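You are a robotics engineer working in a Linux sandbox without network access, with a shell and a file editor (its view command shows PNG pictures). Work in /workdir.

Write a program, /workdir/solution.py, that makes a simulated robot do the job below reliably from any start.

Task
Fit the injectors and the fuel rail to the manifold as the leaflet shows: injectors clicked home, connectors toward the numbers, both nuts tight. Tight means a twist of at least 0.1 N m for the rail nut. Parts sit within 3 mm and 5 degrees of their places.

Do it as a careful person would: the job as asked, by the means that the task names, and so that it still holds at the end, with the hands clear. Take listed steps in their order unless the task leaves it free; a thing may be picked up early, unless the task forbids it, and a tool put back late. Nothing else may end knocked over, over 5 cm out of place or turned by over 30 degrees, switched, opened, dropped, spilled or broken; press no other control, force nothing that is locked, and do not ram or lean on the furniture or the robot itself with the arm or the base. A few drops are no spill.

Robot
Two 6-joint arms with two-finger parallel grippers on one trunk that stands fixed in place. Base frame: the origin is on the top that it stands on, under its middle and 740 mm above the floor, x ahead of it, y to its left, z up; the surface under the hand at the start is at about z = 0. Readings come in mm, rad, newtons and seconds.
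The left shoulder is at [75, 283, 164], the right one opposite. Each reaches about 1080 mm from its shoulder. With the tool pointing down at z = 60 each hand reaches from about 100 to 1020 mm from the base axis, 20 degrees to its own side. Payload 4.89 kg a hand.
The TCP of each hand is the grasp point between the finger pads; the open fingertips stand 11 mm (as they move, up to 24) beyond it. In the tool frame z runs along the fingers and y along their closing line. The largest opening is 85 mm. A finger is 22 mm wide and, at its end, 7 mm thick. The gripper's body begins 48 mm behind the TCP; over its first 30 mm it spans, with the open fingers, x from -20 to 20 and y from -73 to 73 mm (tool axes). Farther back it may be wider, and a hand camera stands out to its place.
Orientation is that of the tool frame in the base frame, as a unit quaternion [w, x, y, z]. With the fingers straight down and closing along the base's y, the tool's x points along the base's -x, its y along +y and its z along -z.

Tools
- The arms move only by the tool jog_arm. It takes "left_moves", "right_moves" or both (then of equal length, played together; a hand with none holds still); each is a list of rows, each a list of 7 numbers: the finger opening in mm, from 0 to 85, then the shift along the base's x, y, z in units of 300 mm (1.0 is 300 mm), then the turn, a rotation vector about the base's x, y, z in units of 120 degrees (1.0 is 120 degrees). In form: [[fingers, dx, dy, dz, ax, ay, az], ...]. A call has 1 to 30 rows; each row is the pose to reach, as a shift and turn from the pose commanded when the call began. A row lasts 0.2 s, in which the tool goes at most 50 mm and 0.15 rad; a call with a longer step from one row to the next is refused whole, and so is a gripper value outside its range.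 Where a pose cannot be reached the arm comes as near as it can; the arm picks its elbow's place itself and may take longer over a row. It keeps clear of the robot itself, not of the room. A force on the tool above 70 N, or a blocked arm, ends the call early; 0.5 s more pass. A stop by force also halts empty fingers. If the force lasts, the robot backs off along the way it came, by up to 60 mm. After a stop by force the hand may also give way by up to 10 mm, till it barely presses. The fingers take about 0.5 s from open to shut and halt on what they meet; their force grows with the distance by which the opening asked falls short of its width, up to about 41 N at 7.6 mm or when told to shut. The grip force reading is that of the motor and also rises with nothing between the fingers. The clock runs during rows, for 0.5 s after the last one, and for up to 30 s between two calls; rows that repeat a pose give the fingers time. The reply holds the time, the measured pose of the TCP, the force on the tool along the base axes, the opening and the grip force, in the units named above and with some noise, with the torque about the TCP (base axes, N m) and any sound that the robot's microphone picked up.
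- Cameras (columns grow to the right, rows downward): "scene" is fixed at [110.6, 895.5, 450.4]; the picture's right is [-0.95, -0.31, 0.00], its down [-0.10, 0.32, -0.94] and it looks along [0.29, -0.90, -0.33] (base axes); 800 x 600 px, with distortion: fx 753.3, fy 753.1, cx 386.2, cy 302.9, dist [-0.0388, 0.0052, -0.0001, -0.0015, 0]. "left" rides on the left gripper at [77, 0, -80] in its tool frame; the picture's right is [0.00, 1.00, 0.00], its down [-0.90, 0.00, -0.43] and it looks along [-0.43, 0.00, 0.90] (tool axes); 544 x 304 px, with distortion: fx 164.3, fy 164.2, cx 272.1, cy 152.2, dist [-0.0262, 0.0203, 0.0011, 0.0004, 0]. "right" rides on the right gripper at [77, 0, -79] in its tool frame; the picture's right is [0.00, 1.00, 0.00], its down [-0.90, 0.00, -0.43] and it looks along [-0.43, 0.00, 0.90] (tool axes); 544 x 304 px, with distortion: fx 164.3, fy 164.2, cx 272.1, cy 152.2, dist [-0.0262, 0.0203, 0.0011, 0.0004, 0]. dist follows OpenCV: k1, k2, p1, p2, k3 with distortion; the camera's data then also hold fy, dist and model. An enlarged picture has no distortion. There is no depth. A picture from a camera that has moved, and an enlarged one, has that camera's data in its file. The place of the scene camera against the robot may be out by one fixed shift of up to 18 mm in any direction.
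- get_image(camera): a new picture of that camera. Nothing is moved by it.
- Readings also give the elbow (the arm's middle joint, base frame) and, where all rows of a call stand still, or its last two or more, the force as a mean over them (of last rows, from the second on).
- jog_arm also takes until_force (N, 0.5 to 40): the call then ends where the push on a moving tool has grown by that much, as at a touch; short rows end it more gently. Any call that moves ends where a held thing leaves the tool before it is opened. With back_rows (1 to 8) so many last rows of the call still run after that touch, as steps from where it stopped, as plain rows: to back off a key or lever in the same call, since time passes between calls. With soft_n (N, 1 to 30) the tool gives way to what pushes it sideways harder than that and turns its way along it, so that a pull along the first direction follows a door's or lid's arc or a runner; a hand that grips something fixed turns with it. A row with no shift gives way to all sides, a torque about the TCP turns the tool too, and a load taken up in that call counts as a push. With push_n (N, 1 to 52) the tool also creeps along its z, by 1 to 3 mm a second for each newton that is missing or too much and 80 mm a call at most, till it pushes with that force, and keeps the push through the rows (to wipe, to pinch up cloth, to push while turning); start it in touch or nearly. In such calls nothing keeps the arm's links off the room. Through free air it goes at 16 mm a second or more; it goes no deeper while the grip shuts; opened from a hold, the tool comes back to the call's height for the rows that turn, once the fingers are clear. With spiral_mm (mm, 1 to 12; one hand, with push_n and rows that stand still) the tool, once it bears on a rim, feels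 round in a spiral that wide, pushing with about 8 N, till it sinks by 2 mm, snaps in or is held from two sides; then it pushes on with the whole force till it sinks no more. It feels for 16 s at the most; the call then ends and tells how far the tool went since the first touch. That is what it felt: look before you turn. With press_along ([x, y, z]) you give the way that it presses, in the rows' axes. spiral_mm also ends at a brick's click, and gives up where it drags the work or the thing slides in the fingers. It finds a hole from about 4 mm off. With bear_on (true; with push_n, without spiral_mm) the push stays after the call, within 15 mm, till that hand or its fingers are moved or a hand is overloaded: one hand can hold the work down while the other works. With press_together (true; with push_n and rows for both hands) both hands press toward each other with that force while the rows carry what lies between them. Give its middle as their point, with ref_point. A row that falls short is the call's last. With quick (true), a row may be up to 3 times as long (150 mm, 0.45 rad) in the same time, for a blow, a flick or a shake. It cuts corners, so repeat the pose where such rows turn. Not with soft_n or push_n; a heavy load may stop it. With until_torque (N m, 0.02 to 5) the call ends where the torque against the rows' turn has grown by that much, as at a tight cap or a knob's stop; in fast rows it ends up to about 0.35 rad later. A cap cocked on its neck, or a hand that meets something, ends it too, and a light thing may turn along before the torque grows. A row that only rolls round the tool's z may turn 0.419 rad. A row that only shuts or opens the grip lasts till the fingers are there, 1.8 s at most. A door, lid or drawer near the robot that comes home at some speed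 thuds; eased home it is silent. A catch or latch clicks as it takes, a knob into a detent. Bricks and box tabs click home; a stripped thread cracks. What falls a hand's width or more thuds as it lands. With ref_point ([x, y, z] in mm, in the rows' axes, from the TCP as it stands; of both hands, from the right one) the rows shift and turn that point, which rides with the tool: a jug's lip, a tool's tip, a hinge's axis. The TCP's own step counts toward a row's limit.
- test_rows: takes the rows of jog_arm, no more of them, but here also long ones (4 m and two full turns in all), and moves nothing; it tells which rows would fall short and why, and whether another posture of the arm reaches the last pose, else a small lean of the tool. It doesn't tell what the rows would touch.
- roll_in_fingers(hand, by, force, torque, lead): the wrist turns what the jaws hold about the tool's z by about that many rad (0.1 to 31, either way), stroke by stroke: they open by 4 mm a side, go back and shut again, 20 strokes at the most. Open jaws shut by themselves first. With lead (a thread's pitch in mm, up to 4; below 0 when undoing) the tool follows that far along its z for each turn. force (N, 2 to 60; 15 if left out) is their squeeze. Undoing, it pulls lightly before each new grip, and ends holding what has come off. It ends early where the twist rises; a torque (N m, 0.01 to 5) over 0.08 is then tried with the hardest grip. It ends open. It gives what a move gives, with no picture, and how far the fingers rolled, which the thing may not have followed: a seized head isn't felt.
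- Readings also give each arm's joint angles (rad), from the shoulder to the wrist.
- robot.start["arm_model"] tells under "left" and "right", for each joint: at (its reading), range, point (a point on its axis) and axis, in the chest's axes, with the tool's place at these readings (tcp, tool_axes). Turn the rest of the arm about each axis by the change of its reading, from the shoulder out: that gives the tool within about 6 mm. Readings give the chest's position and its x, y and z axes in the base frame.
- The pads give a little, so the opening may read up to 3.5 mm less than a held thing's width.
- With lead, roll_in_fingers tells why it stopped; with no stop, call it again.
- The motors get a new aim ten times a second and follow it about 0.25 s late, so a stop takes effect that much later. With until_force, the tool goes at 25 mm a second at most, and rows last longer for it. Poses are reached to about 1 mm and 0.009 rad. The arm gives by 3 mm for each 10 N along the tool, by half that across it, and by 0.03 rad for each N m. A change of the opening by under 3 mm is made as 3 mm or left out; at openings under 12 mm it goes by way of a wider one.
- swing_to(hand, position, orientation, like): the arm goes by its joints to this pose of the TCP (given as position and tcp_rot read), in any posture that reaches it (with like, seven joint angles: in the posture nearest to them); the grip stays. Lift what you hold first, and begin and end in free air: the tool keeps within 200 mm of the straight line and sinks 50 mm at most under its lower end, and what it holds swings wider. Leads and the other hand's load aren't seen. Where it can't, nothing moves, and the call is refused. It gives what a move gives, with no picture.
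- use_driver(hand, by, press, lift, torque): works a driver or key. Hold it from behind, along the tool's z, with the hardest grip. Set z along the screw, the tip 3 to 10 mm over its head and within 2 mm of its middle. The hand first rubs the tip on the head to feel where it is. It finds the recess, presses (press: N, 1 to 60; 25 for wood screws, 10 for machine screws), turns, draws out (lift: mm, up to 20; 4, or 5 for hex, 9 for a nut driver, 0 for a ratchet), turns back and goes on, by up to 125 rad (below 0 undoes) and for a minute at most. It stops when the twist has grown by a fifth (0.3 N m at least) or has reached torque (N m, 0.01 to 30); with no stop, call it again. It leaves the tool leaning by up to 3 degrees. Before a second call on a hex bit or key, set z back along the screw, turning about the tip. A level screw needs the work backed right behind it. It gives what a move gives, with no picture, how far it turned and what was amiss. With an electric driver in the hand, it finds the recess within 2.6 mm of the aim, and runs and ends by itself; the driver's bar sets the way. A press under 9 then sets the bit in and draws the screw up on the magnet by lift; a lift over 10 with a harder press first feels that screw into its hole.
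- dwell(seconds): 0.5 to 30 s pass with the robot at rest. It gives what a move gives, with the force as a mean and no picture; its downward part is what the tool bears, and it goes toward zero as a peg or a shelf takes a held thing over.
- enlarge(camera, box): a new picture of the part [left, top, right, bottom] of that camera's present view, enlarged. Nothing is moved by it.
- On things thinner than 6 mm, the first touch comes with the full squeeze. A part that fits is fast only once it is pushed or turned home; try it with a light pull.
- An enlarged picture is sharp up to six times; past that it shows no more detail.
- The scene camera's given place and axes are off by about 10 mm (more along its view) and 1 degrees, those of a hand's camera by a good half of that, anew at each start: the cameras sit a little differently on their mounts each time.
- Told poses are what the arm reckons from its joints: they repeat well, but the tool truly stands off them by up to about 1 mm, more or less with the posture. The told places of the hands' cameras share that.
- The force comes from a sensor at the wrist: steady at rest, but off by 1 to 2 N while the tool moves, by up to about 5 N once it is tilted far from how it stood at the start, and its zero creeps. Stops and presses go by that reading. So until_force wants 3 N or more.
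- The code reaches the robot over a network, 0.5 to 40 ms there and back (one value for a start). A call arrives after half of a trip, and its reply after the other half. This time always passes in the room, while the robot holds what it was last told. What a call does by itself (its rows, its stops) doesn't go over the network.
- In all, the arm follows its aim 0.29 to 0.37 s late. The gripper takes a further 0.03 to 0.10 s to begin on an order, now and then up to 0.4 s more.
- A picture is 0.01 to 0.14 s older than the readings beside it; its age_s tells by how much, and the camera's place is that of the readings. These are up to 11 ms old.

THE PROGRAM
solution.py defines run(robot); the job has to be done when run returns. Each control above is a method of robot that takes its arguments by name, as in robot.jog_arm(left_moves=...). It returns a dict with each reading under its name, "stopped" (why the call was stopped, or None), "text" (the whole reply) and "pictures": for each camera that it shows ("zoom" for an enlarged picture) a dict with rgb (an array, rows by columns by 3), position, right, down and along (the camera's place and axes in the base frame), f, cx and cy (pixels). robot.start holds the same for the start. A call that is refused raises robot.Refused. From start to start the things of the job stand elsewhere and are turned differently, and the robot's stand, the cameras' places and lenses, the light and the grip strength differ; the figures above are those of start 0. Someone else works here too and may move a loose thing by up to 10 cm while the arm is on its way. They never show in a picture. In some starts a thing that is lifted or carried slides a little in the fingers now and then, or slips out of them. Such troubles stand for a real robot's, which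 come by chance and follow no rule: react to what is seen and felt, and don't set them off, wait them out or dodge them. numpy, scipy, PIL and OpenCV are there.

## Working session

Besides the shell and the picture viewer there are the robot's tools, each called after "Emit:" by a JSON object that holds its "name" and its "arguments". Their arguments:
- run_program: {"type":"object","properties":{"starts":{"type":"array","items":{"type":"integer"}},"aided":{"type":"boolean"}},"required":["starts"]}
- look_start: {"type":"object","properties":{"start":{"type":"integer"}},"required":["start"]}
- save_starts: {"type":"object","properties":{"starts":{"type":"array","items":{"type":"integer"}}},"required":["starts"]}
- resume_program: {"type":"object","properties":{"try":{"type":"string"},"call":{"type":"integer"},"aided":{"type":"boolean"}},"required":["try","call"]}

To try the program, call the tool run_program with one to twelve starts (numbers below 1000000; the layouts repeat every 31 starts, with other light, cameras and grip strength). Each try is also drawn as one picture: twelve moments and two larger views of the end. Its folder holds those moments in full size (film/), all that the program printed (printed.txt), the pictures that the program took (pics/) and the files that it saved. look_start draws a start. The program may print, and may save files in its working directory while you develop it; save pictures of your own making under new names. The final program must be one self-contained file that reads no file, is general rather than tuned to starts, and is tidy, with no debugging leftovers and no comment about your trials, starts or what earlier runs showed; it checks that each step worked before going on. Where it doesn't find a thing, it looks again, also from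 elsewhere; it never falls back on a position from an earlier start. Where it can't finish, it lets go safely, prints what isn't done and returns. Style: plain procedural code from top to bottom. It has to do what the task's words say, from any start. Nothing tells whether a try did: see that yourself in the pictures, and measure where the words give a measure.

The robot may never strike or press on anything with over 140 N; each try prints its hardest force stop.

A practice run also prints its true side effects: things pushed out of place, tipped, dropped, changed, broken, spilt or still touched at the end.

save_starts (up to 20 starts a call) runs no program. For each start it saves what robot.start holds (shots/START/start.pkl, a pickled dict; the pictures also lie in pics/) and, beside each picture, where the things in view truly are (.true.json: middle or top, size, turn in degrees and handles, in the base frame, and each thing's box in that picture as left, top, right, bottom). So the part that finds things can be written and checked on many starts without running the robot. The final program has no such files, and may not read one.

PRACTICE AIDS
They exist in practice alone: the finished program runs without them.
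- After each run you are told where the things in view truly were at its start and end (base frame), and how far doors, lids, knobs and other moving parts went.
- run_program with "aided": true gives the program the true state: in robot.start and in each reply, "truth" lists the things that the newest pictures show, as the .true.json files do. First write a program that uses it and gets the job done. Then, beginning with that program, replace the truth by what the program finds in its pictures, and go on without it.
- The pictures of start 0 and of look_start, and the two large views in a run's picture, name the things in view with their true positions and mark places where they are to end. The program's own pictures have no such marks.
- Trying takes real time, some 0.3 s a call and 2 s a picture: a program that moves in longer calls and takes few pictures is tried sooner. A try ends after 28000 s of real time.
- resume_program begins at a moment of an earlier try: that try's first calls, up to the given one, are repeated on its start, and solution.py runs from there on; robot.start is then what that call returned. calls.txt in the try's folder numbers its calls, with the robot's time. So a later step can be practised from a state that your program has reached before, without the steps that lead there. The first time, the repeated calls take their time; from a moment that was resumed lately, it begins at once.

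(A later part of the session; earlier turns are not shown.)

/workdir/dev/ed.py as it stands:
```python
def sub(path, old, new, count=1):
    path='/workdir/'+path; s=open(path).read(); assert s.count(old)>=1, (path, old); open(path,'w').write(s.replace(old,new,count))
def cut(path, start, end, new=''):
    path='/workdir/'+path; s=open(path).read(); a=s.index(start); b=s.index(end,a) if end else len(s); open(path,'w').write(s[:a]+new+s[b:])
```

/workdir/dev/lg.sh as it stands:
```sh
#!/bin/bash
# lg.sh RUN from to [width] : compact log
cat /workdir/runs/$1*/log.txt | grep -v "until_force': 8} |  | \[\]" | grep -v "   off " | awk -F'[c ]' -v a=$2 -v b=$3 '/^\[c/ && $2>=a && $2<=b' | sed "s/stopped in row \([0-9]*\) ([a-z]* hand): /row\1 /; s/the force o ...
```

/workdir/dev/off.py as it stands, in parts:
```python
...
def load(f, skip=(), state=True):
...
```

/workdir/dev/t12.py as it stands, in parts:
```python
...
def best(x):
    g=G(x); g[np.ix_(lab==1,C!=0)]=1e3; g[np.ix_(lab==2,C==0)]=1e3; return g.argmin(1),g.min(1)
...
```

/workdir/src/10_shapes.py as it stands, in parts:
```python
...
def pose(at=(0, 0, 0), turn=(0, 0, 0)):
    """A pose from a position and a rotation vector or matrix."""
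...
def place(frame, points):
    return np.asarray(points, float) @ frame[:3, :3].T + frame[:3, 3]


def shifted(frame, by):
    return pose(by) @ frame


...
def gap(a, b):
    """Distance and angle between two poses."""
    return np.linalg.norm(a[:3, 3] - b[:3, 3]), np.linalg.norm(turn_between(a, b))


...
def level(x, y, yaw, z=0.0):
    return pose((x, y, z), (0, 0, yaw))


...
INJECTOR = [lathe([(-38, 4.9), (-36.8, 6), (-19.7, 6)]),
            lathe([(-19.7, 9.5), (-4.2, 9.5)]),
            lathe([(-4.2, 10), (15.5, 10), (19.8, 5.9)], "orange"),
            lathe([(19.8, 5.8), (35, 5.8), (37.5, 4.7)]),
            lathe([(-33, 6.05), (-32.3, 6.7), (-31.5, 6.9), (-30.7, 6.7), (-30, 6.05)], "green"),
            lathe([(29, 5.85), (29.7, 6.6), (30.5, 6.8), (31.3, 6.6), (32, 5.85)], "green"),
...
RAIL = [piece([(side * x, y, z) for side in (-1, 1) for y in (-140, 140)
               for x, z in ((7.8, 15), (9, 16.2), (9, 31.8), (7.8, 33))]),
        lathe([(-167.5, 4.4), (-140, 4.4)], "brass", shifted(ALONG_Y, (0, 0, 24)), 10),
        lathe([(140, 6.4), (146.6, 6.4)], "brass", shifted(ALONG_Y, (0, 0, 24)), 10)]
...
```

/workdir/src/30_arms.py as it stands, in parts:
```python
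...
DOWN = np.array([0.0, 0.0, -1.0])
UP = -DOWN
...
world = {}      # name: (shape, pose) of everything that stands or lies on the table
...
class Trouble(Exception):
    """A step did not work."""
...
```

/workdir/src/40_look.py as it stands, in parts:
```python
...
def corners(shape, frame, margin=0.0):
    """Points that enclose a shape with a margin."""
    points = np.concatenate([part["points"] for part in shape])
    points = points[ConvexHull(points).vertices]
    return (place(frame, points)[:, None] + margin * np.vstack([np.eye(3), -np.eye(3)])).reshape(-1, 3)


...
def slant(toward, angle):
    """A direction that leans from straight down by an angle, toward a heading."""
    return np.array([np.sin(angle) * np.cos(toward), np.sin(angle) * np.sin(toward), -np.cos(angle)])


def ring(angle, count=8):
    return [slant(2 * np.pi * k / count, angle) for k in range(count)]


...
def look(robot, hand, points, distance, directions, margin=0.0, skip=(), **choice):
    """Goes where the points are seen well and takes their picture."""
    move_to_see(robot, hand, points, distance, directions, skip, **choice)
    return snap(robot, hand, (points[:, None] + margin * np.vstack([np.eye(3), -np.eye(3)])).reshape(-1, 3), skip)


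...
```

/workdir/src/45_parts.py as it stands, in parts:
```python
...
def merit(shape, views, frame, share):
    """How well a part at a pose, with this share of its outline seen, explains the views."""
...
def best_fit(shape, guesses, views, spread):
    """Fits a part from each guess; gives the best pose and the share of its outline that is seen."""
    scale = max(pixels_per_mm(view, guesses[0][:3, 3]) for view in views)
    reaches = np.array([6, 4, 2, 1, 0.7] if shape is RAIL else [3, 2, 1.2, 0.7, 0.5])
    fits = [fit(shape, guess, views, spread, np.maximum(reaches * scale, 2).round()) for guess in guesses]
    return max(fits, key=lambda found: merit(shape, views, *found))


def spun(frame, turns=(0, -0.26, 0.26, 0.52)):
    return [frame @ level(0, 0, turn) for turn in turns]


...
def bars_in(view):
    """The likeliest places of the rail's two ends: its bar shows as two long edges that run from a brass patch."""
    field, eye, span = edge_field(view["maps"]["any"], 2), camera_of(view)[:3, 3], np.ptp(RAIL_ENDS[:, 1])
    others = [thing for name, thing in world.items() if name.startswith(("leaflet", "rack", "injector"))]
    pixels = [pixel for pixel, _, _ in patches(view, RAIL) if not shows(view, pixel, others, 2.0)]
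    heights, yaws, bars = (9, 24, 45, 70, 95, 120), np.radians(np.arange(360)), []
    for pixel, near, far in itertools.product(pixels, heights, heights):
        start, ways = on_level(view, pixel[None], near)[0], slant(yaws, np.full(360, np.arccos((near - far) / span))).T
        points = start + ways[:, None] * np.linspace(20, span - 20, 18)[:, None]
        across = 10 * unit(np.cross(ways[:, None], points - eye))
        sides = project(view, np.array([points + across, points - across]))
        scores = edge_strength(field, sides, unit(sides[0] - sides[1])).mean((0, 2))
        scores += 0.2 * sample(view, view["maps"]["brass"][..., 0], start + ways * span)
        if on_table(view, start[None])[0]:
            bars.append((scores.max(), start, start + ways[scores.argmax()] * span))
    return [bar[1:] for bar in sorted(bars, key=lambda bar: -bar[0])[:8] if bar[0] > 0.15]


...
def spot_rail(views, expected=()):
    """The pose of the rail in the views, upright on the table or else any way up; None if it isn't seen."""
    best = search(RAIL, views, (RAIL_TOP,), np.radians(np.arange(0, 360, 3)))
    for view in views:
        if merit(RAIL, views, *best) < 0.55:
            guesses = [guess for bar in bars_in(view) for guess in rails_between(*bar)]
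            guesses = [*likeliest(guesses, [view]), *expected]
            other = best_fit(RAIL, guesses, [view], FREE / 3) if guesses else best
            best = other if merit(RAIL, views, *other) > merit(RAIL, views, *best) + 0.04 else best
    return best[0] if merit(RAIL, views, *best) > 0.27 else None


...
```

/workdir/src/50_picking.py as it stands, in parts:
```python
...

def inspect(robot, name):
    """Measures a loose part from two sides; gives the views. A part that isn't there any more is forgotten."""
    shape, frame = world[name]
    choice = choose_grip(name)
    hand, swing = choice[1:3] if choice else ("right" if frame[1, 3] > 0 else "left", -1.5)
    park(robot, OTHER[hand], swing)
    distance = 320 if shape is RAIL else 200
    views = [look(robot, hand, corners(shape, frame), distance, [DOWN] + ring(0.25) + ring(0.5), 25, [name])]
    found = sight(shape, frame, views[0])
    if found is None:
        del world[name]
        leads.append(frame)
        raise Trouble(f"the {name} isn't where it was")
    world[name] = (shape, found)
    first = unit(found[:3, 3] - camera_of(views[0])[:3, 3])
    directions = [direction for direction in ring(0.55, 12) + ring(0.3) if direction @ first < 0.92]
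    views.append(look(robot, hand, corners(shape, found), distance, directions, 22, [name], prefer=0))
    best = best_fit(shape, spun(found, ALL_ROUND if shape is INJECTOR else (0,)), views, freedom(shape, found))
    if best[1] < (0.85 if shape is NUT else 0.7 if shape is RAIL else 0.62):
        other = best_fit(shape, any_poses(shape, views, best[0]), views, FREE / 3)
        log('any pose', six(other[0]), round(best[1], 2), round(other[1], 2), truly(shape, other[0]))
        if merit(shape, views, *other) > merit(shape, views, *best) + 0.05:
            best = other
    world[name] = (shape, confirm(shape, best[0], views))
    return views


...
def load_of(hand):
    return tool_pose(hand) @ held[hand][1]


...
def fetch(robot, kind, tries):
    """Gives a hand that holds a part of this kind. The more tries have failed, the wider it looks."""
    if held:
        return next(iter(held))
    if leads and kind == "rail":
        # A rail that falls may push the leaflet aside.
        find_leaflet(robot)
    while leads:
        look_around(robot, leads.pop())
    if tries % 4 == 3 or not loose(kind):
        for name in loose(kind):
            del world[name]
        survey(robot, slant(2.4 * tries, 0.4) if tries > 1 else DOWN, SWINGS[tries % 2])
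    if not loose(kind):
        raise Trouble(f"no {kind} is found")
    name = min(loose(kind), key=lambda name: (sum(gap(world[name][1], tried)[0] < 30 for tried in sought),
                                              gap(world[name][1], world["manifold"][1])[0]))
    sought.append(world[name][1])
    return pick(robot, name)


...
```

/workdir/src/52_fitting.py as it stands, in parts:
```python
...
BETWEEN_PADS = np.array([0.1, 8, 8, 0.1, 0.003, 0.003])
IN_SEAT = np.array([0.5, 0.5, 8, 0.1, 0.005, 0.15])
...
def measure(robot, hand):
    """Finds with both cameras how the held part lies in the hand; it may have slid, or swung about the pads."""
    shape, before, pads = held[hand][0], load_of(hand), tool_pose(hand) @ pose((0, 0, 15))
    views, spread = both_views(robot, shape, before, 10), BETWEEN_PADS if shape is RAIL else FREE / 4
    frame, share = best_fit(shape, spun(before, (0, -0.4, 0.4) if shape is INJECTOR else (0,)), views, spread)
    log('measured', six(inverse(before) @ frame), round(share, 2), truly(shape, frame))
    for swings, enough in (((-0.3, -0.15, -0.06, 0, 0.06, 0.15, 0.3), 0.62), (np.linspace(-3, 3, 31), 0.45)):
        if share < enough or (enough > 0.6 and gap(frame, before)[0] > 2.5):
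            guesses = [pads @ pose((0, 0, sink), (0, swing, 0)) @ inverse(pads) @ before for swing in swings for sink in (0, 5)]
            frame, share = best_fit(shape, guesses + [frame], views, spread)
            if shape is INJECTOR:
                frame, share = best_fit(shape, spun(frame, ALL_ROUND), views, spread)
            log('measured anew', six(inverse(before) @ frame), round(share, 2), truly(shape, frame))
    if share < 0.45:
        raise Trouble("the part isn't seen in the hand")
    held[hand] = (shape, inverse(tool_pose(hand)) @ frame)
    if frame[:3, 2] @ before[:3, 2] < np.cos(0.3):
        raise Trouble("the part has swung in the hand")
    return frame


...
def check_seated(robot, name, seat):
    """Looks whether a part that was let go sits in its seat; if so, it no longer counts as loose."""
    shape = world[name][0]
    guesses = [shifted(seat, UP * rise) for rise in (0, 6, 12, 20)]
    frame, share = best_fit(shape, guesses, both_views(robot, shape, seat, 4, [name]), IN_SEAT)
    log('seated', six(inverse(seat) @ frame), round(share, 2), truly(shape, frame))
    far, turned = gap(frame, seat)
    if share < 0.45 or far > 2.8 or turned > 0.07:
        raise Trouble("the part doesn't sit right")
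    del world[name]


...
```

View /workdir/pics/a.png

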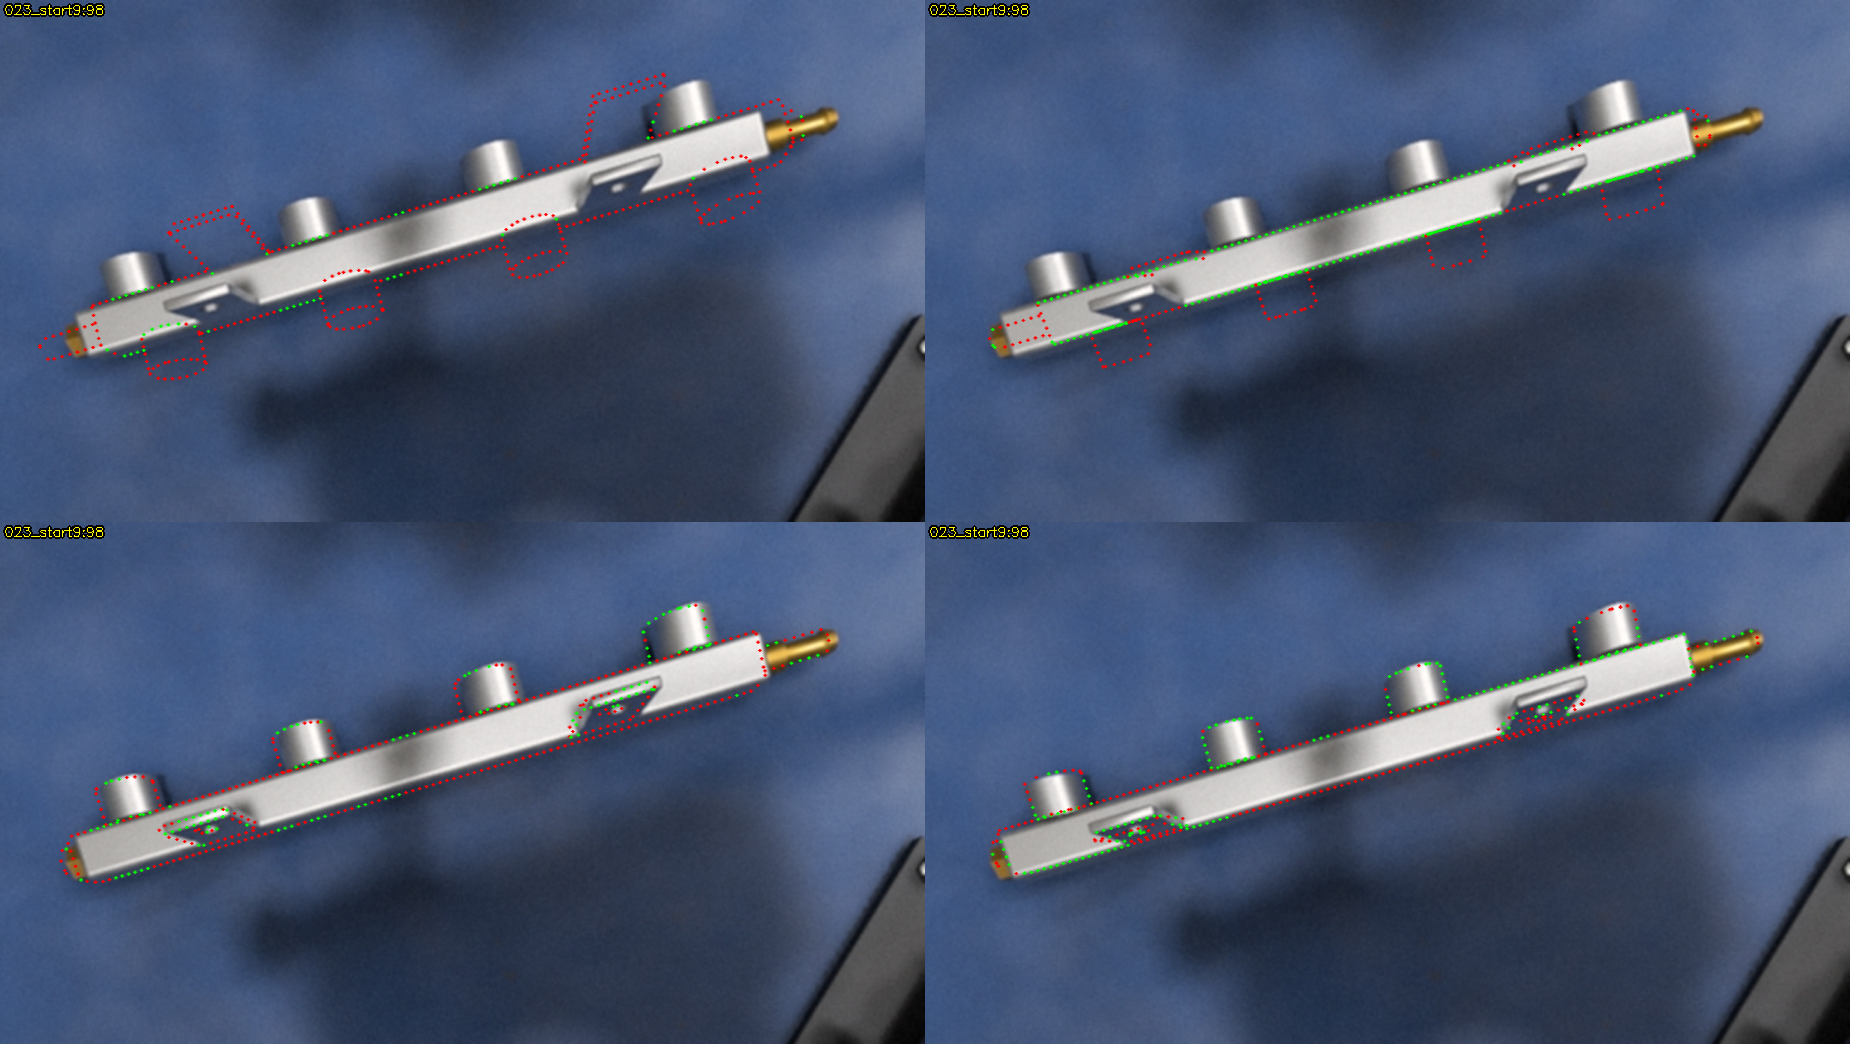

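```bash
cd /workdir && cat > /tmp/e8.py <<'EOF'
exec(open('/workdir/dev/ed.py').read())
sub('src/45_parts.py','heights, yaws, bars = (9, 24, 45, 70, 95, 120)','heights, yaws, bars = np.arange(9.0, 130, 19)')
sub('src/45_parts.py','[:8] if bar[0] > 0.15]','[:12] if bar[0] > 0.15]')
sub('src/45_parts.py','return best[0] if merit(RAIL, views, *best) > 0.27 else None','return best[0] if merit(RAIL, views, *best) > (0.1 if expected else 0.27) else None')
# looks vary with the number of earlier tries
sub('src/50_picking.py','''    views = [look(robot, hand, corners(shape, frame), distance, [DOWN] + ring(0.25) + ring(0.5), 25, [name])]
''','''    first = slant(2.4 * len(sought), 0.35) if tried(frame) > 1 else DOWN
    views = [look(robot, hand, corners(shape, frame), distance, [first] + ring(0.25) + ring(0.5) + ring(0.8), 25, [name])]
''')
sub('src/50_picking.py','for direction in ring(0.55, 12) + ring(0.3) if','for direction in ring(0.55, 12) + ring(0.3) + ring(0.8) if')
sub('src/50_picking.py','def inspect(','''def tried(frame):
    """How often a hand has gone for a part at this place."""
    return sum(gap(frame, earlier)[0] < 30 for earlier in sought)


def inspect(''')
sub('src/50_picking.py','''(sum(gap(world[name][1], tried)[0] < 30 for tried in sought),
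                                              gap(world[name][1], world["manifold"][1])[0]))''','''(tried(world[name][1]), gap(world[name][1], world["manifold"][1])[0]))''')
# flips
sub('src/52_fitting.py','''    frame, share = best_fit(shape, spun(before, (0, -0.4, 0.4) if shape is INJECTOR else (0,)), views, spread)
''','''    guesses = spun(before, (0, -0.4, 0.4) if shape is INJECTOR else (0,))
    if shape is RAIL:
        guesses = [turned @ pose((0, 0, 24), (0, roll, 0)) @ pose((0, 0, -24))
                   for turned in spun(before, (0, np.pi)) for roll in np.arange(4) * np.pi / 2]
    frame, share = best_fit(shape, guesses, views, spread)
''')
sub('src/52_fitting.py','''    if frame[:3, 2] @ before[:3, 2] < np.cos(0.3):
        raise Trouble("the part has swung in the hand")''','''    if frame[:3, 2] @ before[:3, 2] < np.cos(0.3) or gap(frame, before)[1] > 1:
        raise Trouble("the part has turned in the hand")''')
sub('src/52_fitting.py','guesses = [shifted(seat, UP * rise) for rise in (0, 6, 12, 20)]','guesses = [shifted(seat, UP * rise) for rise in (0, 6, 12, 20)] + spun(seat, [np.pi])')
EOF
python3 /tmp/e8.py
cat > /tmp/t.py <<'EOF'
exec(open('/workdir/dev/off.py').read())
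for run in ['runs/025_start3']+sorted(glob.glob('runs/023_start*')):
    Z={f:pickle.load(open(f,'rb')) for f in sorted(glob.glob(run+'/v*.pkl'))}; fs=list(Z); l=run[-10:]
    for a,b in zip(fs,fs[1:]):
        za,zb=Z[a],Z[b]
        if za['who']==zb['who'] and zb['call']==za['call']+1 and 'fit_rail' in za['who']:
            if 'measure' in za['who']:
                vs=[load(a),load(b)]; before=load_of(next(iter(held)))
                G=[t @ pose((0, 0, 24), (0, roll, 0)) @ pose((0, 0, -24)) for t in spun(before, (0, np.pi)) for roll in np.arange(4) * np.pi / 2]
                l+=' hand '+str(np.array([merit(RAIL,vs,*best_fit(RAIL,[g],vs,BETWEEN_PADS)) for g in G]).round(2))
            elif 'check_seated' in za['who']:
                name=[n for n in za['world'] if n.startswith('loose')][-1]; vs=[load(a,[name]),load(b,[name])]; seat=world['manifold'][1]@level(0,0,0,96)
                l+=' seat '+str(np.array([merit(RAIL,vs,*best_fit(RAIL,[g],vs,IN_SEAT)) for g in spun(seat,(0,np.pi))]).round(2))
    print(l,flush=True)
EOF
OMP_NUM_THREADS=1 python3 /tmp/t.py
```

```text
025_start3 hand [0.17 0.1  0.03 0.15 0.53 0.17 0.05 0.08] seat [0.35 0.65]
23_start10 hand [ 0.31  0.11 -0.01  0.08  0.18  0.15 -0.02  0.04] seat [0.44 0.26]
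23_start11 hand [ 0.25  0.08 -0.03  0.08  0.09  0.14  0.    0.02] seat [0.31 0.16]
23_start12 hand [ 0.35  0.02 -0.04  0.15  0.08  0.05  0.05 -0.02] seat [0.45 0.24]
23_start13 hand [ 0.24  0.09 -0.06  0.13  0.05  0.14 -0.01  0.02] hand [ 0.25  0.09 -0.04  0.1   0.08  0.12 -0.02  0.01] seat [0.4  0.23]
23_start14 hand [ 0.31  0.01 -0.05  0.06  0.03  0.01  0.02 -0.04] seat [0.47 0.25]
23_start15 hand [ 0.35  0.04 -0.02  0.07  0.06  0.05  0.03  0.03] seat [0.45 0.32]
23_start16 hand [0.35 0.08 0.01 0.06 0.15 0.16 0.03 0.01] seat [0.42 0.28]
23_start17 hand [0.44 0.07 0.01 0.17 0.12 0.18 0.12 0.04] seat [0.54 0.29]
23_start18 hand [ 0.33  0.13 -0.    0.17  0.19  0.17  0.02  0.03] seat [0.42 0.23]
023_start6 hand [ 0.27  0.1  -0.02  0.03  0.1   0.13 -0.   -0.01] seat [0.5  0.19]
023_start7 hand [0.23 0.1  0.01 0.07 0.04 0.13 0.01 0.03] seat [0.4  0.18]
023_start9 hand [ 0.21  0.03 -0.08  0.02  0.04  0.03 -0.06 -0.07] seat [0.33 0.08] hand [ 0.29  0.13 -0.    0.07  0.16  0.16  0.    0.04] seat [0.43 0.23]
```

```bash
cd /workdir && grep -h "roll_in_fingers" runs/023_start*/log.txt | awk '{print $(NF-1)}' | sort -n | awk '{a[NR]=$1} END{print a[1],a[2],a[int(NR/2)],a[NR-1],a[NR],NR}'; grep -h "\] nut \[" runs/02[35]_start*/log.txt | sed 's/.*\] \(0\.[0-9]*\|1\.0\) T.*/\1/' | sort -n | head -5 | tr '\n' ' '; dev/lg.sh 023_start14 262 285 260; dev/lg.sh 025_start1 410 432 | cut -c1-150
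```

```text
19.9 19.9 20.0 21.2 21.3 124
0.61 0.65 0.66 0.74 0.74 [c264 t568] confirm [490.42 -32.92 -0. 0. -0. -9.49] 0.98 0.42 [ 0.31 0.42 -0. 0. -0. 0.33] T-me [-0.4 0.9 0. ] yaw 80.0 tilt 0/0
[c264 t568] grip right -0.7 0.5 [ 0. 0. 28.25 90. -155.88 0. ] 28
[c272 t581] measured [-0.3 1.37 0.2 1.21 -0.53 -1.59] 0.9 T-me [-0. -0.2 -0.1] yaw 150.0 tilt 0/1
[c274 t582] jog_arm right {'until_force': 6} | row4 FORCE | [] [372.9, 105.7, 174.7] F [-0.1, 0.3, 0.1] M [-0.05, -0.03, -0.02] op 12.8 36.5
[c274 t584] touch [ 0.37 -0.25 9.49 0.16 -0.11 -0.11]
[c275 t584] jog_arm right {'push_n': 10, , 'soft_n': 2} | | [] [372.8, 105.6, 174.7] F [-0.7, 0.4, 10.7] M [0.0, 0.0, -0.01] op 12.8 37.1
[c275 t585] eased {'soft_n': 2} [ 0.34 -0.16 9.49 0.27 -0.34 -0.11]
[c276 t585] jog_arm right {'push_n': 10, , 'spiral_mm': 4} | row6 it sank and bears again, or is held from two | ['the right tool went since the first touch: [-1.5, 0.7, -9.5]'] [371.3, 106.3, 165.4] F [0.0, 0.5, 0.7] M [-0.02, -0.07, -0.03] op 12.8 37.2
[c276 t589] eased {'spiral_mm': 4} [ 0.09 1.32 0.18 -0.07 -0.12 -0.11]
[c283 t601] nut [-0.03 -0.02 8. 0. -0. 0.99] 0.84 T-me [0.1 0.8 0. ] yaw 151.0 tilt 0/0
[c410 t904] INJECT drop NUT [371.45 106.27 165.35 -0.1 -0.06 60.25] in manifold [ 35.68 75.44 165.35 -0.1 -0.06 60.34]
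[c412 t907] TROUBLE the first nut the part has slipped out of the right hand
[c420 t926] TROUBLE the first nut the loose nut 22 isn't where it was
[c426 t936] TROUBLE the first nut the loose nut 23 isn't where it was
[c412 t960] any pose [ 499.91 -51.44 33.3 10.67 -178.54 0.02] 0.67 0.67 T-me [ 0. -0.8 0.3] yaw -83.0 tilt 180/179
[c412 t960] confirm [ 499.92 -51.43 33.31 10.66 -178.51 0.03] 0.67 0.74 [-0. 0. -0.01 0. -0.01 0. ] T-me [ 0. -0.9 0.3] yaw -83.0 tilt 180/179
[c414 t971] confirm [ 499.89 -51.63 32.97 10.66 -178.67 -0.29] 0.68 0.74 [ 0.05 -0.19 0.34 -0.2 -0.17 0. ] T-me [ 0. -0.7 0.7] yaw -83.0 tilt 180/179
[c414 t971] grip right -0.7 33.3 [ 0. -113.92 4.83 0.19 0.19 -90. ] 40
[c417 t977] TROUBLE the rail the loose rail 22 isn't gripped
[c419 t978] jog_arm right {'until_force': 25} | | [] [514.1, -164.5, 87.5] F [0.3, -0.2, -0.9] M [0.05, 0.05, -0.01] op 34.0 0.1
[c424 t1002] confirm [ 499.5 -51.87 33.23 10.26 -178.83 -0.19] 0.78 0.88 [ 0. -0. -0. -0. -0.01 -0. ] T-me [ 0.4 -0.5 0.5] yaw -83.0 tilt 180/179
[c426 t1006] confirm [ 499.37 -52.06 33.33 10.28 -179.11 -0.29] 0.78 0.78 [ 0.15 -0.17 -0.09 -0.05 -0.28 -0.01] T-me [ 0.5 -0.4 0.5] yaw -83.0 tilt 18
[c426 t1006] grip left -0.7 29.2 [ -0. -113.94 8.83 0.17 0.17 -90. ] 40
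[c429 t1012] TROUBLE the rail the loose rail 22 isn't gripped
[c431 t1013] jog_arm left {'until_force': 25} | | [] [512.6, -165.9, 84.2] F [1.2, -0.3, -0.1] M [0.05, 0.2, -0.01] op 33.6 0.1
```

```bash
cd /workdir && wc -l src/*.py && cat src/10_shapes.py src/20_vision.py
```

```text
  201 src/10_shapes.py
  218 src/20_vision.py
  294 src/30_arms.py
  229 src/40_look.py
  280 src/45_parts.py
  269 src/50_picking.py
  119 src/52_fitting.py
   93 src/55_injectors.py
   15 src/60_rail.py
   68 src/65_nuts.py
   93 src/70_run.py
 1879 total
"""Fit four injectors, the fuel rail and its two nuts to the manifold.

Lengths are in mm, angles in rad. A pose is a 4 x 4 matrix in the base frame.
"""
import contextlib
import functools
import itertools

import cv2
import numpy as np
from scipy import fft
from scipy.ndimage import map_coordinates
from scipy.optimize import least_squares
from scipy.spatial import ConvexHull
from scipy.spatial.transform import Rotation

# ---------------------------------------------------------------- poses


def pose(at=(0, 0, 0), turn=(0, 0, 0)):
    """A pose from a position and a rotation vector or matrix."""
    result = np.eye(4)
    turn = np.asarray(turn, float)
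    result[:3, :3] = turn if turn.ndim == 2 else cv2.Rodrigues(turn)[0]
    result[:3, 3] = at
    return result


def inverse(frame):
    return pose(-frame[:3, :3].T @ frame[:3, 3], frame[:3, :3].T)


def place(frame, points):
    return np.asarray(points, float) @ frame[:3, :3].T + frame[:3, 3]


def shifted(frame, by):
    return pose(by) @ frame


def unit(vector):
    return vector / (np.linalg.norm(vector, axis=-1, keepdims=True) + 1e-12)


def turn_between(start, end):
    return Rotation.from_matrix(end[:3, :3] @ start[:3, :3].T).as_rotvec()


def gap(a, b):
    """Distance and angle between two poses."""
    return np.linalg.norm(a[:3, 3] - b[:3, 3]), np.linalg.norm(turn_between(a, b))


def heading(frame):
    return np.arctan2(frame[1, 0], frame[0, 0])


def level(x, y, yaw, z=0.0):
    return pose((x, y, z), (0, 0, yaw))


# ---------------------------------------------------------------- shapes: lists of convex pieces


def piece(points, cue="any"):
    """A convex piece; its cue tells by what its outline is known in a picture."""
    points = np.asarray(points, float)
    hull = ConvexHull(points)
    edges = []
    for a, others in enumerate(hull.neighbors):
        for corner, b in enumerate(others):
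            normal_a, normal_b = hull.equations[a, :3], hull.equations[b, :3]
            if a < b and normal_a @ normal_b < 0.9999:
                edges.append([*points[np.delete(hull.simplices[a], corner)], normal_a, normal_b])
    return {"points": points, "planes": np.unique(hull.equations.round(5), axis=0),
            "edges": np.array(edges), "cue": cue, "solid": True}


def box(xs, ys, zs, cue="any", frame=np.eye(4)):
    return piece(place(frame, list(itertools.product(xs, ys, zs))), cue)


def lathe(profile, cue="any", frame=np.eye(4), sides=20):
    """A round piece about z from pairs of height and radius."""
    angles = np.arange(sides) * 2 * np.pi / sides
    return piece(place(frame, [(r * np.cos(a), r * np.sin(a), z) for z, r in profile for a in angles]), cue)


def hole(x, y, z, radius, facing=1):
    """The rim of a hole in a level face."""
    rim = lathe([(z - facing, radius), (z, radius)], frame=pose((x, y, 0)))
    edges = rim["edges"][(abs(rim["edges"][:, :2, 2] - z) < 0.1).all(1)]
    edges[:, 2:] = [(0, 0, facing), (0, 0, -facing)]
    return dict(rim, edges=edges, solid=False)


ALONG_X = pose(turn=(0, np.pi / 2, 0))
ALONG_Y = pose(turn=(-np.pi / 2, 0, 0))

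# Manifold: the origin is on the table under the middle of the bores, the numbers face along -x.
BORES = (114.0, 38.0, -38.0, -114.0)
BORE_TOP = 52.0
STUDS = ((35.5, 76.0), (35.5, -76.0))
POST_TOP, STUD_TOP = 125.8, 146.6
MANIFOLD = [box((-30.2, 97.5), (-164.2, 164.2), (0, 8.2)), box((61.8, 72.3), (-146.8, 146.8), (8, 68.2))]
for y in BORES:
    MANIFOLD += [box((-15.8, 14), (y - 15.4, y + 15.4), (8, BORE_TOP - 0.4)), hole(0, y, BORE_TOP - 0.4, 8.6),
                 lathe([(14, 19), (82, 19)], frame=shifted(ALONG_X, (0, y, 32)))]
for x, y in STUDS:
    MANIFOLD += [lathe([(8, 9.1), (POST_TOP, 9.1)], frame=pose((x, y, 0))),
                 lathe([(POST_TOP, 3.8), (STUD_TOP, 3.8)], frame=pose((x, y, 0)))]
for x, y in itertools.product((-20.4, 84.4), (-155, 155)):
    MANIFOLD.append(lathe([(8, 5.6), (11.6, 5.6)], frame=pose((x, y, 0)), sides=12))

# Injector: z runs from the nozzle to the inlet, the connector points along x.
INJECTOR = [lathe([(-38, 4.9), (-36.8, 6), (-19.7, 6)]),
            lathe([(-19.7, 9.5), (-4.2, 9.5)]),
            lathe([(-4.2, 10), (15.5, 10), (19.8, 5.9)], "orange"),
            lathe([(19.8, 5.8), (35, 5.8), (37.5, 4.7)]),
            lathe([(-33, 6.05), (-32.3, 6.7), (-31.5, 6.9), (-30.7, 6.7), (-30, 6.05)], "green"),
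            lathe([(29, 5.85), (29.7, 6.6), (30.5, 6.8), (31.3, 6.6), (32, 5.85)], "green"),
            box((-18, 0), (-8, 8), (-5.2, 5.2), "orange", pose((22.1, 0, 9.4), (0, -0.36, 0)))]

# Rail: the origin is under the middle of its cups, the tabs point along x.
RAIL_TOP = 33.2
RAIL_ENDS = np.array([(0, -153.7, 24), (0, 143.3, 24)])
RAIL = [piece([(side * x, y, z) for side in (-1, 1) for y in (-140, 140)
               for x, z in ((7.8, 15), (9, 16.2), (9, 31.8), (7.8, 33))]),
        lathe([(-167.5, 4.4), (-140, 4.4)], "brass", shifted(ALONG_Y, (0, 0, 24)), 10),
        lathe([(140, 6.4), (146.6, 6.4)], "brass", shifted(ALONG_Y, (0, 0, 24)), 10)]
for y in BORES:
    RAIL.append(lathe([(0, 11.5), (15, 11.5)], frame=pose((0, y, 0)), sides=12))
for x, y in STUDS:
    RAIL += [box((8, 48.8), (y - 12, y + 12), (30.5, RAIL_TOP)), hole(x, y, RAIL_TOP, 4.6)]

# Nut: the origin is under its flange, two corners lie on x.
NUT_TOP = 14.0
NUT = [lathe([(0, 9), (0.8, 9), (2.5, 6.5)], "brass"), lathe([(1, 7.5), (NUT_TOP, 7.5)], sides=6),
       hole(0, 0, NUT_TOP, 4.2), hole(0, 0, 0, 4.2, facing=-1)]

RACK = [box((-60, 60), (-60, 60), (0, 24))] + [hole(x, y, 24, 7.5) for x in (-36, 36) for y in (-36, 36)]

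# Leaflet: the origin is under the middle of its front edge; the board leans back along x.
LEAFLET = [piece([(x, y, z) for y in (-210, 210) for x, z in ((0, 9), (1, 0), (155, 263), (152, 265))]),
           piece([(x, y, z) for y in (-210, 210) for x, z in ((4, 0), (193, 0), (156, 260))], None)]

MAST = [lathe([(0, 54), (100, 54)], sides=12), box((-115, 78), (-29, 29), (95, 127)),
        lathe([(0, 24), (900, 24)], frame=pose((10, 0, 100), (0, -0.27, 0)), sides=8)]


def fingertip(opening):
    """How far the fingertips stand beyond the TCP."""
    return np.sqrt(57.15 ** 2 - (opening / 2 - 6) ** 2) - 32.9


@functools.lru_cache(None)
def gripper_shape(opening):
    half, tip = opening / 2, fingertip(opening)
    elbow = np.interp(opening, (0, 30, 85), (62, 68, 72))
    shape = [box((-20, 20), (-42, 42), (-98, -48)), lathe([(-190, 39), (-98, 39)], sides=10),
             box((-55, 99), (-16, 16), (-125, -81))]
    for side in (-1, 1):
        shape += [box((-11, 11), (side * half, side * (half + 7)), (tip - 38, tip)),
                  box((-8, 8), (side * (half + 7), side * (half + 14)), (tip - 40, tip - 6)),
                  piece([(x, side * y, z) for width, y, z in
                         ((14, half + 1, tip - 39), (14, half + 14, tip - 37), (14, half + 33, tip - 44),
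                          (20, elbow, -70), (20, elbow, -90), (20, 8, -80), (20, half + 1, tip - 50))
                         for x in (-width, width)])]
    return shape


def cloud(shape, spacing=9.0):
    """Points along the edges of a shape."""
    points = [np.linspace(start, end, int(np.linalg.norm(end - start) / spacing) + 2)
              for part in shape if part["solid"] for start, end, _, _ in part["edges"]]
    points = np.concatenate(points)
    corners = np.concatenate([part["points"] for part in shape if part["solid"] and len(part["points"]) < 30] + [points[:1]])
    return np.vstack([corners, points[np.unique((points / spacing * 1.5).round(), axis=0, return_index=True)[1]]])


@functools.lru_cache(None)
def gripper_cloud(opening):
    shape = gripper_shape(opening)
    return np.vstack([cloud(shape), cloud(shape[3::3], 4.0)])


def distance_to(shape, frame, points, beyond=60.0):
    """How far points are from a shape at the least; exact enough only where that is less than beyond."""
    parts = [part for part in shape if part["solid"]]
    corners = np.concatenate([part["points"] for part in parts])
    local = place(inverse(frame), points)
    result = np.maximum(corners.min(0) - local, local - corners.max(0)).max(-1)
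    near = result < beyond
    if near.any():
        planes = np.concatenate([part["planes"] for part in parts]).astype(np.float32)
        firsts = np.cumsum([0] + [len(part["planes"]) for part in parts[:-1]])
        outside = planes[:, :3] @ local[near].T.astype(np.float32) + planes[:, 3:]
        result[near] = np.min([block.max(0) for block in np.split(outside, firsts[1:])], 0)
    return result


# ---------------------------------------------------------------- pictures

# For each hand, the true camera in the frame of the camera that the robot tells.
mounts = {"left": np.eye(4), "right": np.eye(4)}
NO_COVER = ([], np.zeros((0, 3)), np.zeros(0))


def make_view(picture, hand, cover):
    """A picture with its colour maps; cover is what may hide things in it, as for hidden()."""
    rgb = cv2.GaussianBlur(picture["rgb"].astype(np.float32), (0, 0), 0.8)
    red, green, blue = np.moveaxis(rgb / (rgb.sum(2, keepdims=True) + 25), 2, 0)
    orange = np.clip(np.minimum(red - green, (red - blue) / 1.6) / 0.2, 0, 1)
    maps = {"any": np.log(rgb + 25), "orange": orange[..., None],
            "green": np.clip((green - np.maximum(red, blue) + 0.02) / 0.12, 0, 1)[..., None],
            "brass": np.clip((np.minimum(red, green) - blue + 0.04) / 0.16, 0, 1)[..., None]}
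    u, _, vt = np.linalg.svd(np.array([picture["right"], picture["down"], picture["along"]], float).T)
    return {"maps": maps, "hand": hand, "cover": cover, "told": pose(picture["position"], u @ vt),
            "f": picture["f"], "centre": np.array([picture["cx"], picture["cy"]]),
            "size": np.array(rgb.shape[1::-1])}


def camera_of(view):
    return view["told"] @ mounts[view["hand"]]


def project(view, points, camera=None):
    local = place(inverse(camera_of(view) if camera is None else camera), points)
    return view["centre"] + view["f"] * local[..., :2] / np.maximum(local[..., 2:], 1e-3)


def on_level(view, pixels, height):
    """The points at this height that rows of pixels show."""
    camera = camera_of(view)
    rays = np.insert((pixels - view["centre"]) / view["f"], 2, 1, axis=1) @ camera[:3, :3].T
    return camera[:3, 3] + rays * (height - camera[2, 3]) / np.minimum(rays[:, 2:], -1e-3)


def sample(view, layer, points):
    """The values of a picture's layer where it shows the points."""
    return map_coordinates(layer, np.moveaxis(project(view, points)[..., ::-1], -1, 0), order=1)


def in_picture(view, pixels, border=2):
    return ((pixels > border) & (pixels < view["size"] - 1 - border)).all(-1)


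def behind(part, eye, points, margin):
    """Which points a piece, grown by the margin, hides from the eye."""
    planes = part["planes"]
    at_eye = planes[:, :3] @ eye + planes[:, 3] - margin
    at_end = points @ planes[:, :3].T + planes[:, 3] - margin
    cross = at_eye / np.where(at_eye == at_end, 1e-9, at_eye - at_end)
    enters = np.where((at_eye > 0) & (at_end <= 0), cross, 0).max(1)
    leaves = np.where((at_eye <= 0) & (at_end > 0), cross, 1).min(1)
    return (enters < leaves) & ~((at_eye > 0) & (at_end > 0)).any(1) & (at_eye > 0).any()


def hidden(cover, eye, points, margin=1.5):
    """Which points a cover hides from the eye. A cover is a list of shapes with poses, and balls with radii."""
    things, balls, radii = cover
    rays, balls = points - eye, balls - eye
    nearest = np.clip(rays @ balls.T / (rays * rays).sum(1, keepdims=True), 0, 1)[..., None] * rays[:, None]
    result = (np.linalg.norm(nearest - balls, axis=2) < radii).any(1)
    for shape, frame in things:
        local_eye, local = place(inverse(frame), eye), place(inverse(frame), points)
        for part in shape:
            if part["solid"]:
                result |= behind(part, local_eye, local, margin)
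    return result


def visible(view, points):
    seen = in_picture(view, project(view, points))
    seen[seen] = ~hidden(view["cover"], camera_of(view)[:3, 3], points[seen], 0.0)
    return seen


def outline(shape, frame, view, spacing=4.0):
    """The visible edge points of a shape in its own frame, with their pixels, outward normals and cues."""
    eye = place(inverse(frame), camera_of(view)[:3, 3])
    found = []
    for part in shape:
        if part["cue"] is None:
            continue
        start, end, normal_a, normal_b = np.moveaxis(part["edges"], 1, 0)
        facing_a, facing_b = (((eye - start) * n).sum(1) > 0 for n in (normal_a, normal_b))
        drawn, outward = facing_a != facing_b, normal_a + normal_b
        if part["cue"] == "any":
            drawn |= facing_a & facing_b & ((normal_a * normal_b).sum(1) < 0.3)
        elif part["cue"] != "brass":
            rims = facing_a & facing_b & (np.maximum(abs(normal_a[:, 2]), abs(normal_b[:, 2])) > 0.99)
            drawn, outward = drawn | rims, np.where(rims[:, None], outward * (0, 0, 1), outward)
        start, span, outward = start[drawn], (end - start)[drawn], outward[drawn]
        sight = start + span / 2 - eye
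        length = view["f"] * np.linalg.norm(np.cross(span, sight), axis=1) / (sight * sight).sum(1) + 1e-6
        ends = np.cumsum(length)
        walked = np.arange(spacing / 2, min(length.sum(), 4000), spacing)
        edge = np.searchsorted(ends, walked)
        points = start[edge] + span[edge] * (1 - (ends[edge] - walked) / length[edge])[:, None]
        seen = in_picture(view, project(view, place(frame, points)), 4)
        for other in shape:
            if other is not part and other["solid"]:
                seen &= ~behind(other, eye, points, -0.15)
                if other["cue"] == part["cue"] == "orange":
                    seen &= ~behind(other, eye, eye + (points - eye) * 2, 0.3)
        found.append((points[seen], unit(span[edge][seen]), outward[edge][seen], np.full(seen.sum(), part["cue"], "U6")))
    points, ways, outward, cues = (np.concatenate(column) for column in zip(*found))
    seen = ~hidden(view["cover"], camera_of(view)[:3, 3], place(frame, points))
    points, ways, outward, cues = points[seen], ways[seen], outward[seen], cues[seen]
    pixels, along, away = (project(view, place(frame, points + nudge * 0.1)) for nudge in (0, ways, outward))
    normals = unit(along - pixels)[:, ::-1] * (1, -1)
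    normals *= np.where(((away - pixels) * normals).sum(1) < 0, -1, 1)[:, None]
    return points, pixels, normals, cues


def seek_edges(view, pixels, normals, cues, reach):
    """Looks across each expected edge; gives the offsets of the edges found and their weights."""
    steps = np.arange(-reach - 1, reach + 1.01, 0.5)
    offsets, weights = np.zeros(len(pixels)), np.zeros(len(pixels))
    for cue in set(cues):
        own = cues == cue
        spots = pixels[own, None, None] + normals[own, None, None] * steps[:, None, None]
        spots = (spots + (normals[own, ::-1] * (1, -1))[:, None, None] * np.array([[-1.2], [0], [1.2]]))[..., ::-1]
        profile = np.stack([map_coordinates(layer, np.moveaxis(spots, -1, 0), order=1, mode="nearest").mean(2)
                            for layer in np.moveaxis(view["maps"][cue], 2, 0)], -1)
        fall = profile[:, :-2] - profile[:, 2:]
        strength = np.linalg.norm(fall, axis=2) if cue == "any" else fall[..., 0]
        before, middle, after = strength[:, :-2], strength[:, 1:-1], strength[:, 2:]
        peaks = np.where((middle >= before) & (middle > after), np.maximum(middle, 0), 0)
        best = (np.sqrt(peaks) * np.exp(-(steps[2:-2] / (1.3 * reach)) ** 2)).argmax(1)
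        pick = np.arange(len(best)), best
        bend = np.minimum(before[pick] - 2 * middle[pick] + after[pick], -1e-6)
        offsets[own] = steps[2:-2][best] + np.clip(0.25 * (before[pick] - after[pick]) / bend, -0.5, 0.5)
        weights[own] = np.clip((peaks[pick] - 0.025) / 0.08, 0, 1)
    return offsets, weights


ON_TABLE = np.array([30, 30, 1e-3, 1e-6, 1e-6, 0.5])
FREE = np.array([30, 30, 30, 0.5, 0.5, 0.5])
MOUNT_SPREAD = np.array([6, 6, 6, 0.015, 0.015, 0.015])
SLACK = 0.5


def fit(shape, frame, views, spread=FREE, reaches=(8, 5, 3, 2, 2), with_mount=False):
    """Moves a shape until its outline lies on the edges in the views.

    spread tells how far the pose may be off along and about the shape's own axes. Each camera may stand a
    little off its told place; with with_mount its mount is adjusted too. Gives the pose and the share of the
    outline that lies on an edge.
    """
    hand, first_mount = views[0]["hand"], mounts[views[0]["hand"]]
    spread = np.concatenate([spread, MOUNT_SPREAD if with_mount else np.full(6, 1e-9), np.full(2 * len(views), SLACK)])
    change, share = np.zeros(len(spread)), 0.0

    def misses(values, k, points, pixels, normals):
        mount = first_mount if with_mount else mounts[views[k]["hand"]]
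        camera = views[k]["told"] @ mount @ pose(values[6:9] + (*values[12 + 2 * k:14 + 2 * k], 0), values[9:12])
        return ((project(views[k], place(frame @ pose(values[:3], values[3:6]), points), camera) - pixels) * normals).sum(1)

    for reach in reaches:
        miss, found, slopes = [], [], []
        for k, view in enumerate(views):
            view = dict(view, told=view["told"] @ pose((*change[12 + 2 * k:14 + 2 * k], 0)))
            *match, cues = outline(shape, frame @ pose(change[:3], change[3:6]), view)
            offsets, weights = seek_edges(view, *match[1:], cues, reach)
            now = misses(change, k, *match)
            slopes.append(np.zeros((len(now), len(change))))
            for column in [*range(12 if with_mount else 6), 12 + 2 * k, 13 + 2 * k]:
                slopes[-1][:, column] = (misses(change + 1e-4 * (np.arange(len(change)) == column), k, *match) - now) / 1e-4
            miss.append(now - offsets)
            found.append(weights)
        miss, found, slopes = np.concatenate(miss), np.concatenate(found), np.vstack(slopes)
        if len(found) < 12:
            return frame, 0.0
        step = np.zeros(len(change))
        for width in reach * np.array([0.8, 0.5, 0.35, 0.35, 0.35]):
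            weight = found / (1 + ((miss + slopes @ step) / width) ** 2) ** 2 / 4
            step = -np.linalg.solve(slopes.T * weight @ slopes + np.diag(spread ** -2),
                                    slopes.T * weight @ miss + change / spread ** 2)
        change += step
        share = float(np.mean(found * (abs(miss + slopes @ step) < 0.65 * reach)))
        if with_mount:
            mounts[hand] = first_mount @ pose(change[6:9], change[9:12])
    return frame @ pose(change[:3], change[3:6]), share


def edge_field(layers, blur):
    """Edge directions as doubled angles, nearly free of contrast."""
    dx, dy = (cv2.Sobel(layers, cv2.CV_32F, *order).reshape(layers.shape) / 8 for order in ((1, 0), (0, 1)))
    field = np.stack([(dx * dx - dy * dy).sum(2), 2 * (dx * dy).sum(2)], -1)
    return cv2.GaussianBlur(field / ((dx * dx + dy * dy).sum(2, keepdims=True) + 0.04 ** 2), (0, 0), blur)


def edge_strength(field, pixels, normals):
    """How clearly an edge field has edges at these pixels with these normals."""
    ways, spots = (normals @ (1, 1j)) ** 2, np.moveaxis(pixels[..., ::-1], -1, 0)
    return ways.real * map_coordinates(field[..., 0], spots, order=1) + ways.imag * map_coordinates(field[..., 1], spots, order=1)


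def slide(shape, frame, view, reach, turns=(0.0,)):
    """Tries shifts of a shape across the picture, at these turns about the vertical; gives the best pose."""
    camera = camera_of(view)
    scale = view["f"] / place(inverse(camera), frame[:3, 3])[2]
    span = int(reach * scale)
    field = np.pad(edge_field(view["maps"]["any"], 1.5), ((span, span), (span, span), (0, 0)))
    best = (-np.inf, frame)
    for turn in turns:
        turned = pose(frame[:3, 3], pose(turn=(0, 0, turn))[:3, :3] @ frame[:3, :3])
        _, pixels, normals, _ = outline(shape, turned, view, 6)
        score = np.zeros((2 * span + 1, 2 * span + 1), np.float32)
        for (column, row), (nx, ny) in zip(pixels.round().astype(int), normals):
            score += field[row:row + 2 * span + 1, column:column + 2 * span + 1] @ np.float32([nx * nx - ny * ny, 2 * nx * ny])
        row, column = np.unravel_index(score.argmax(), score.shape)
        if score.max() > best[0]:
            best = (score.max(), shifted(turned, camera[:3, :2] @ [column - span, row - span] / scale))
    return best[1]
```

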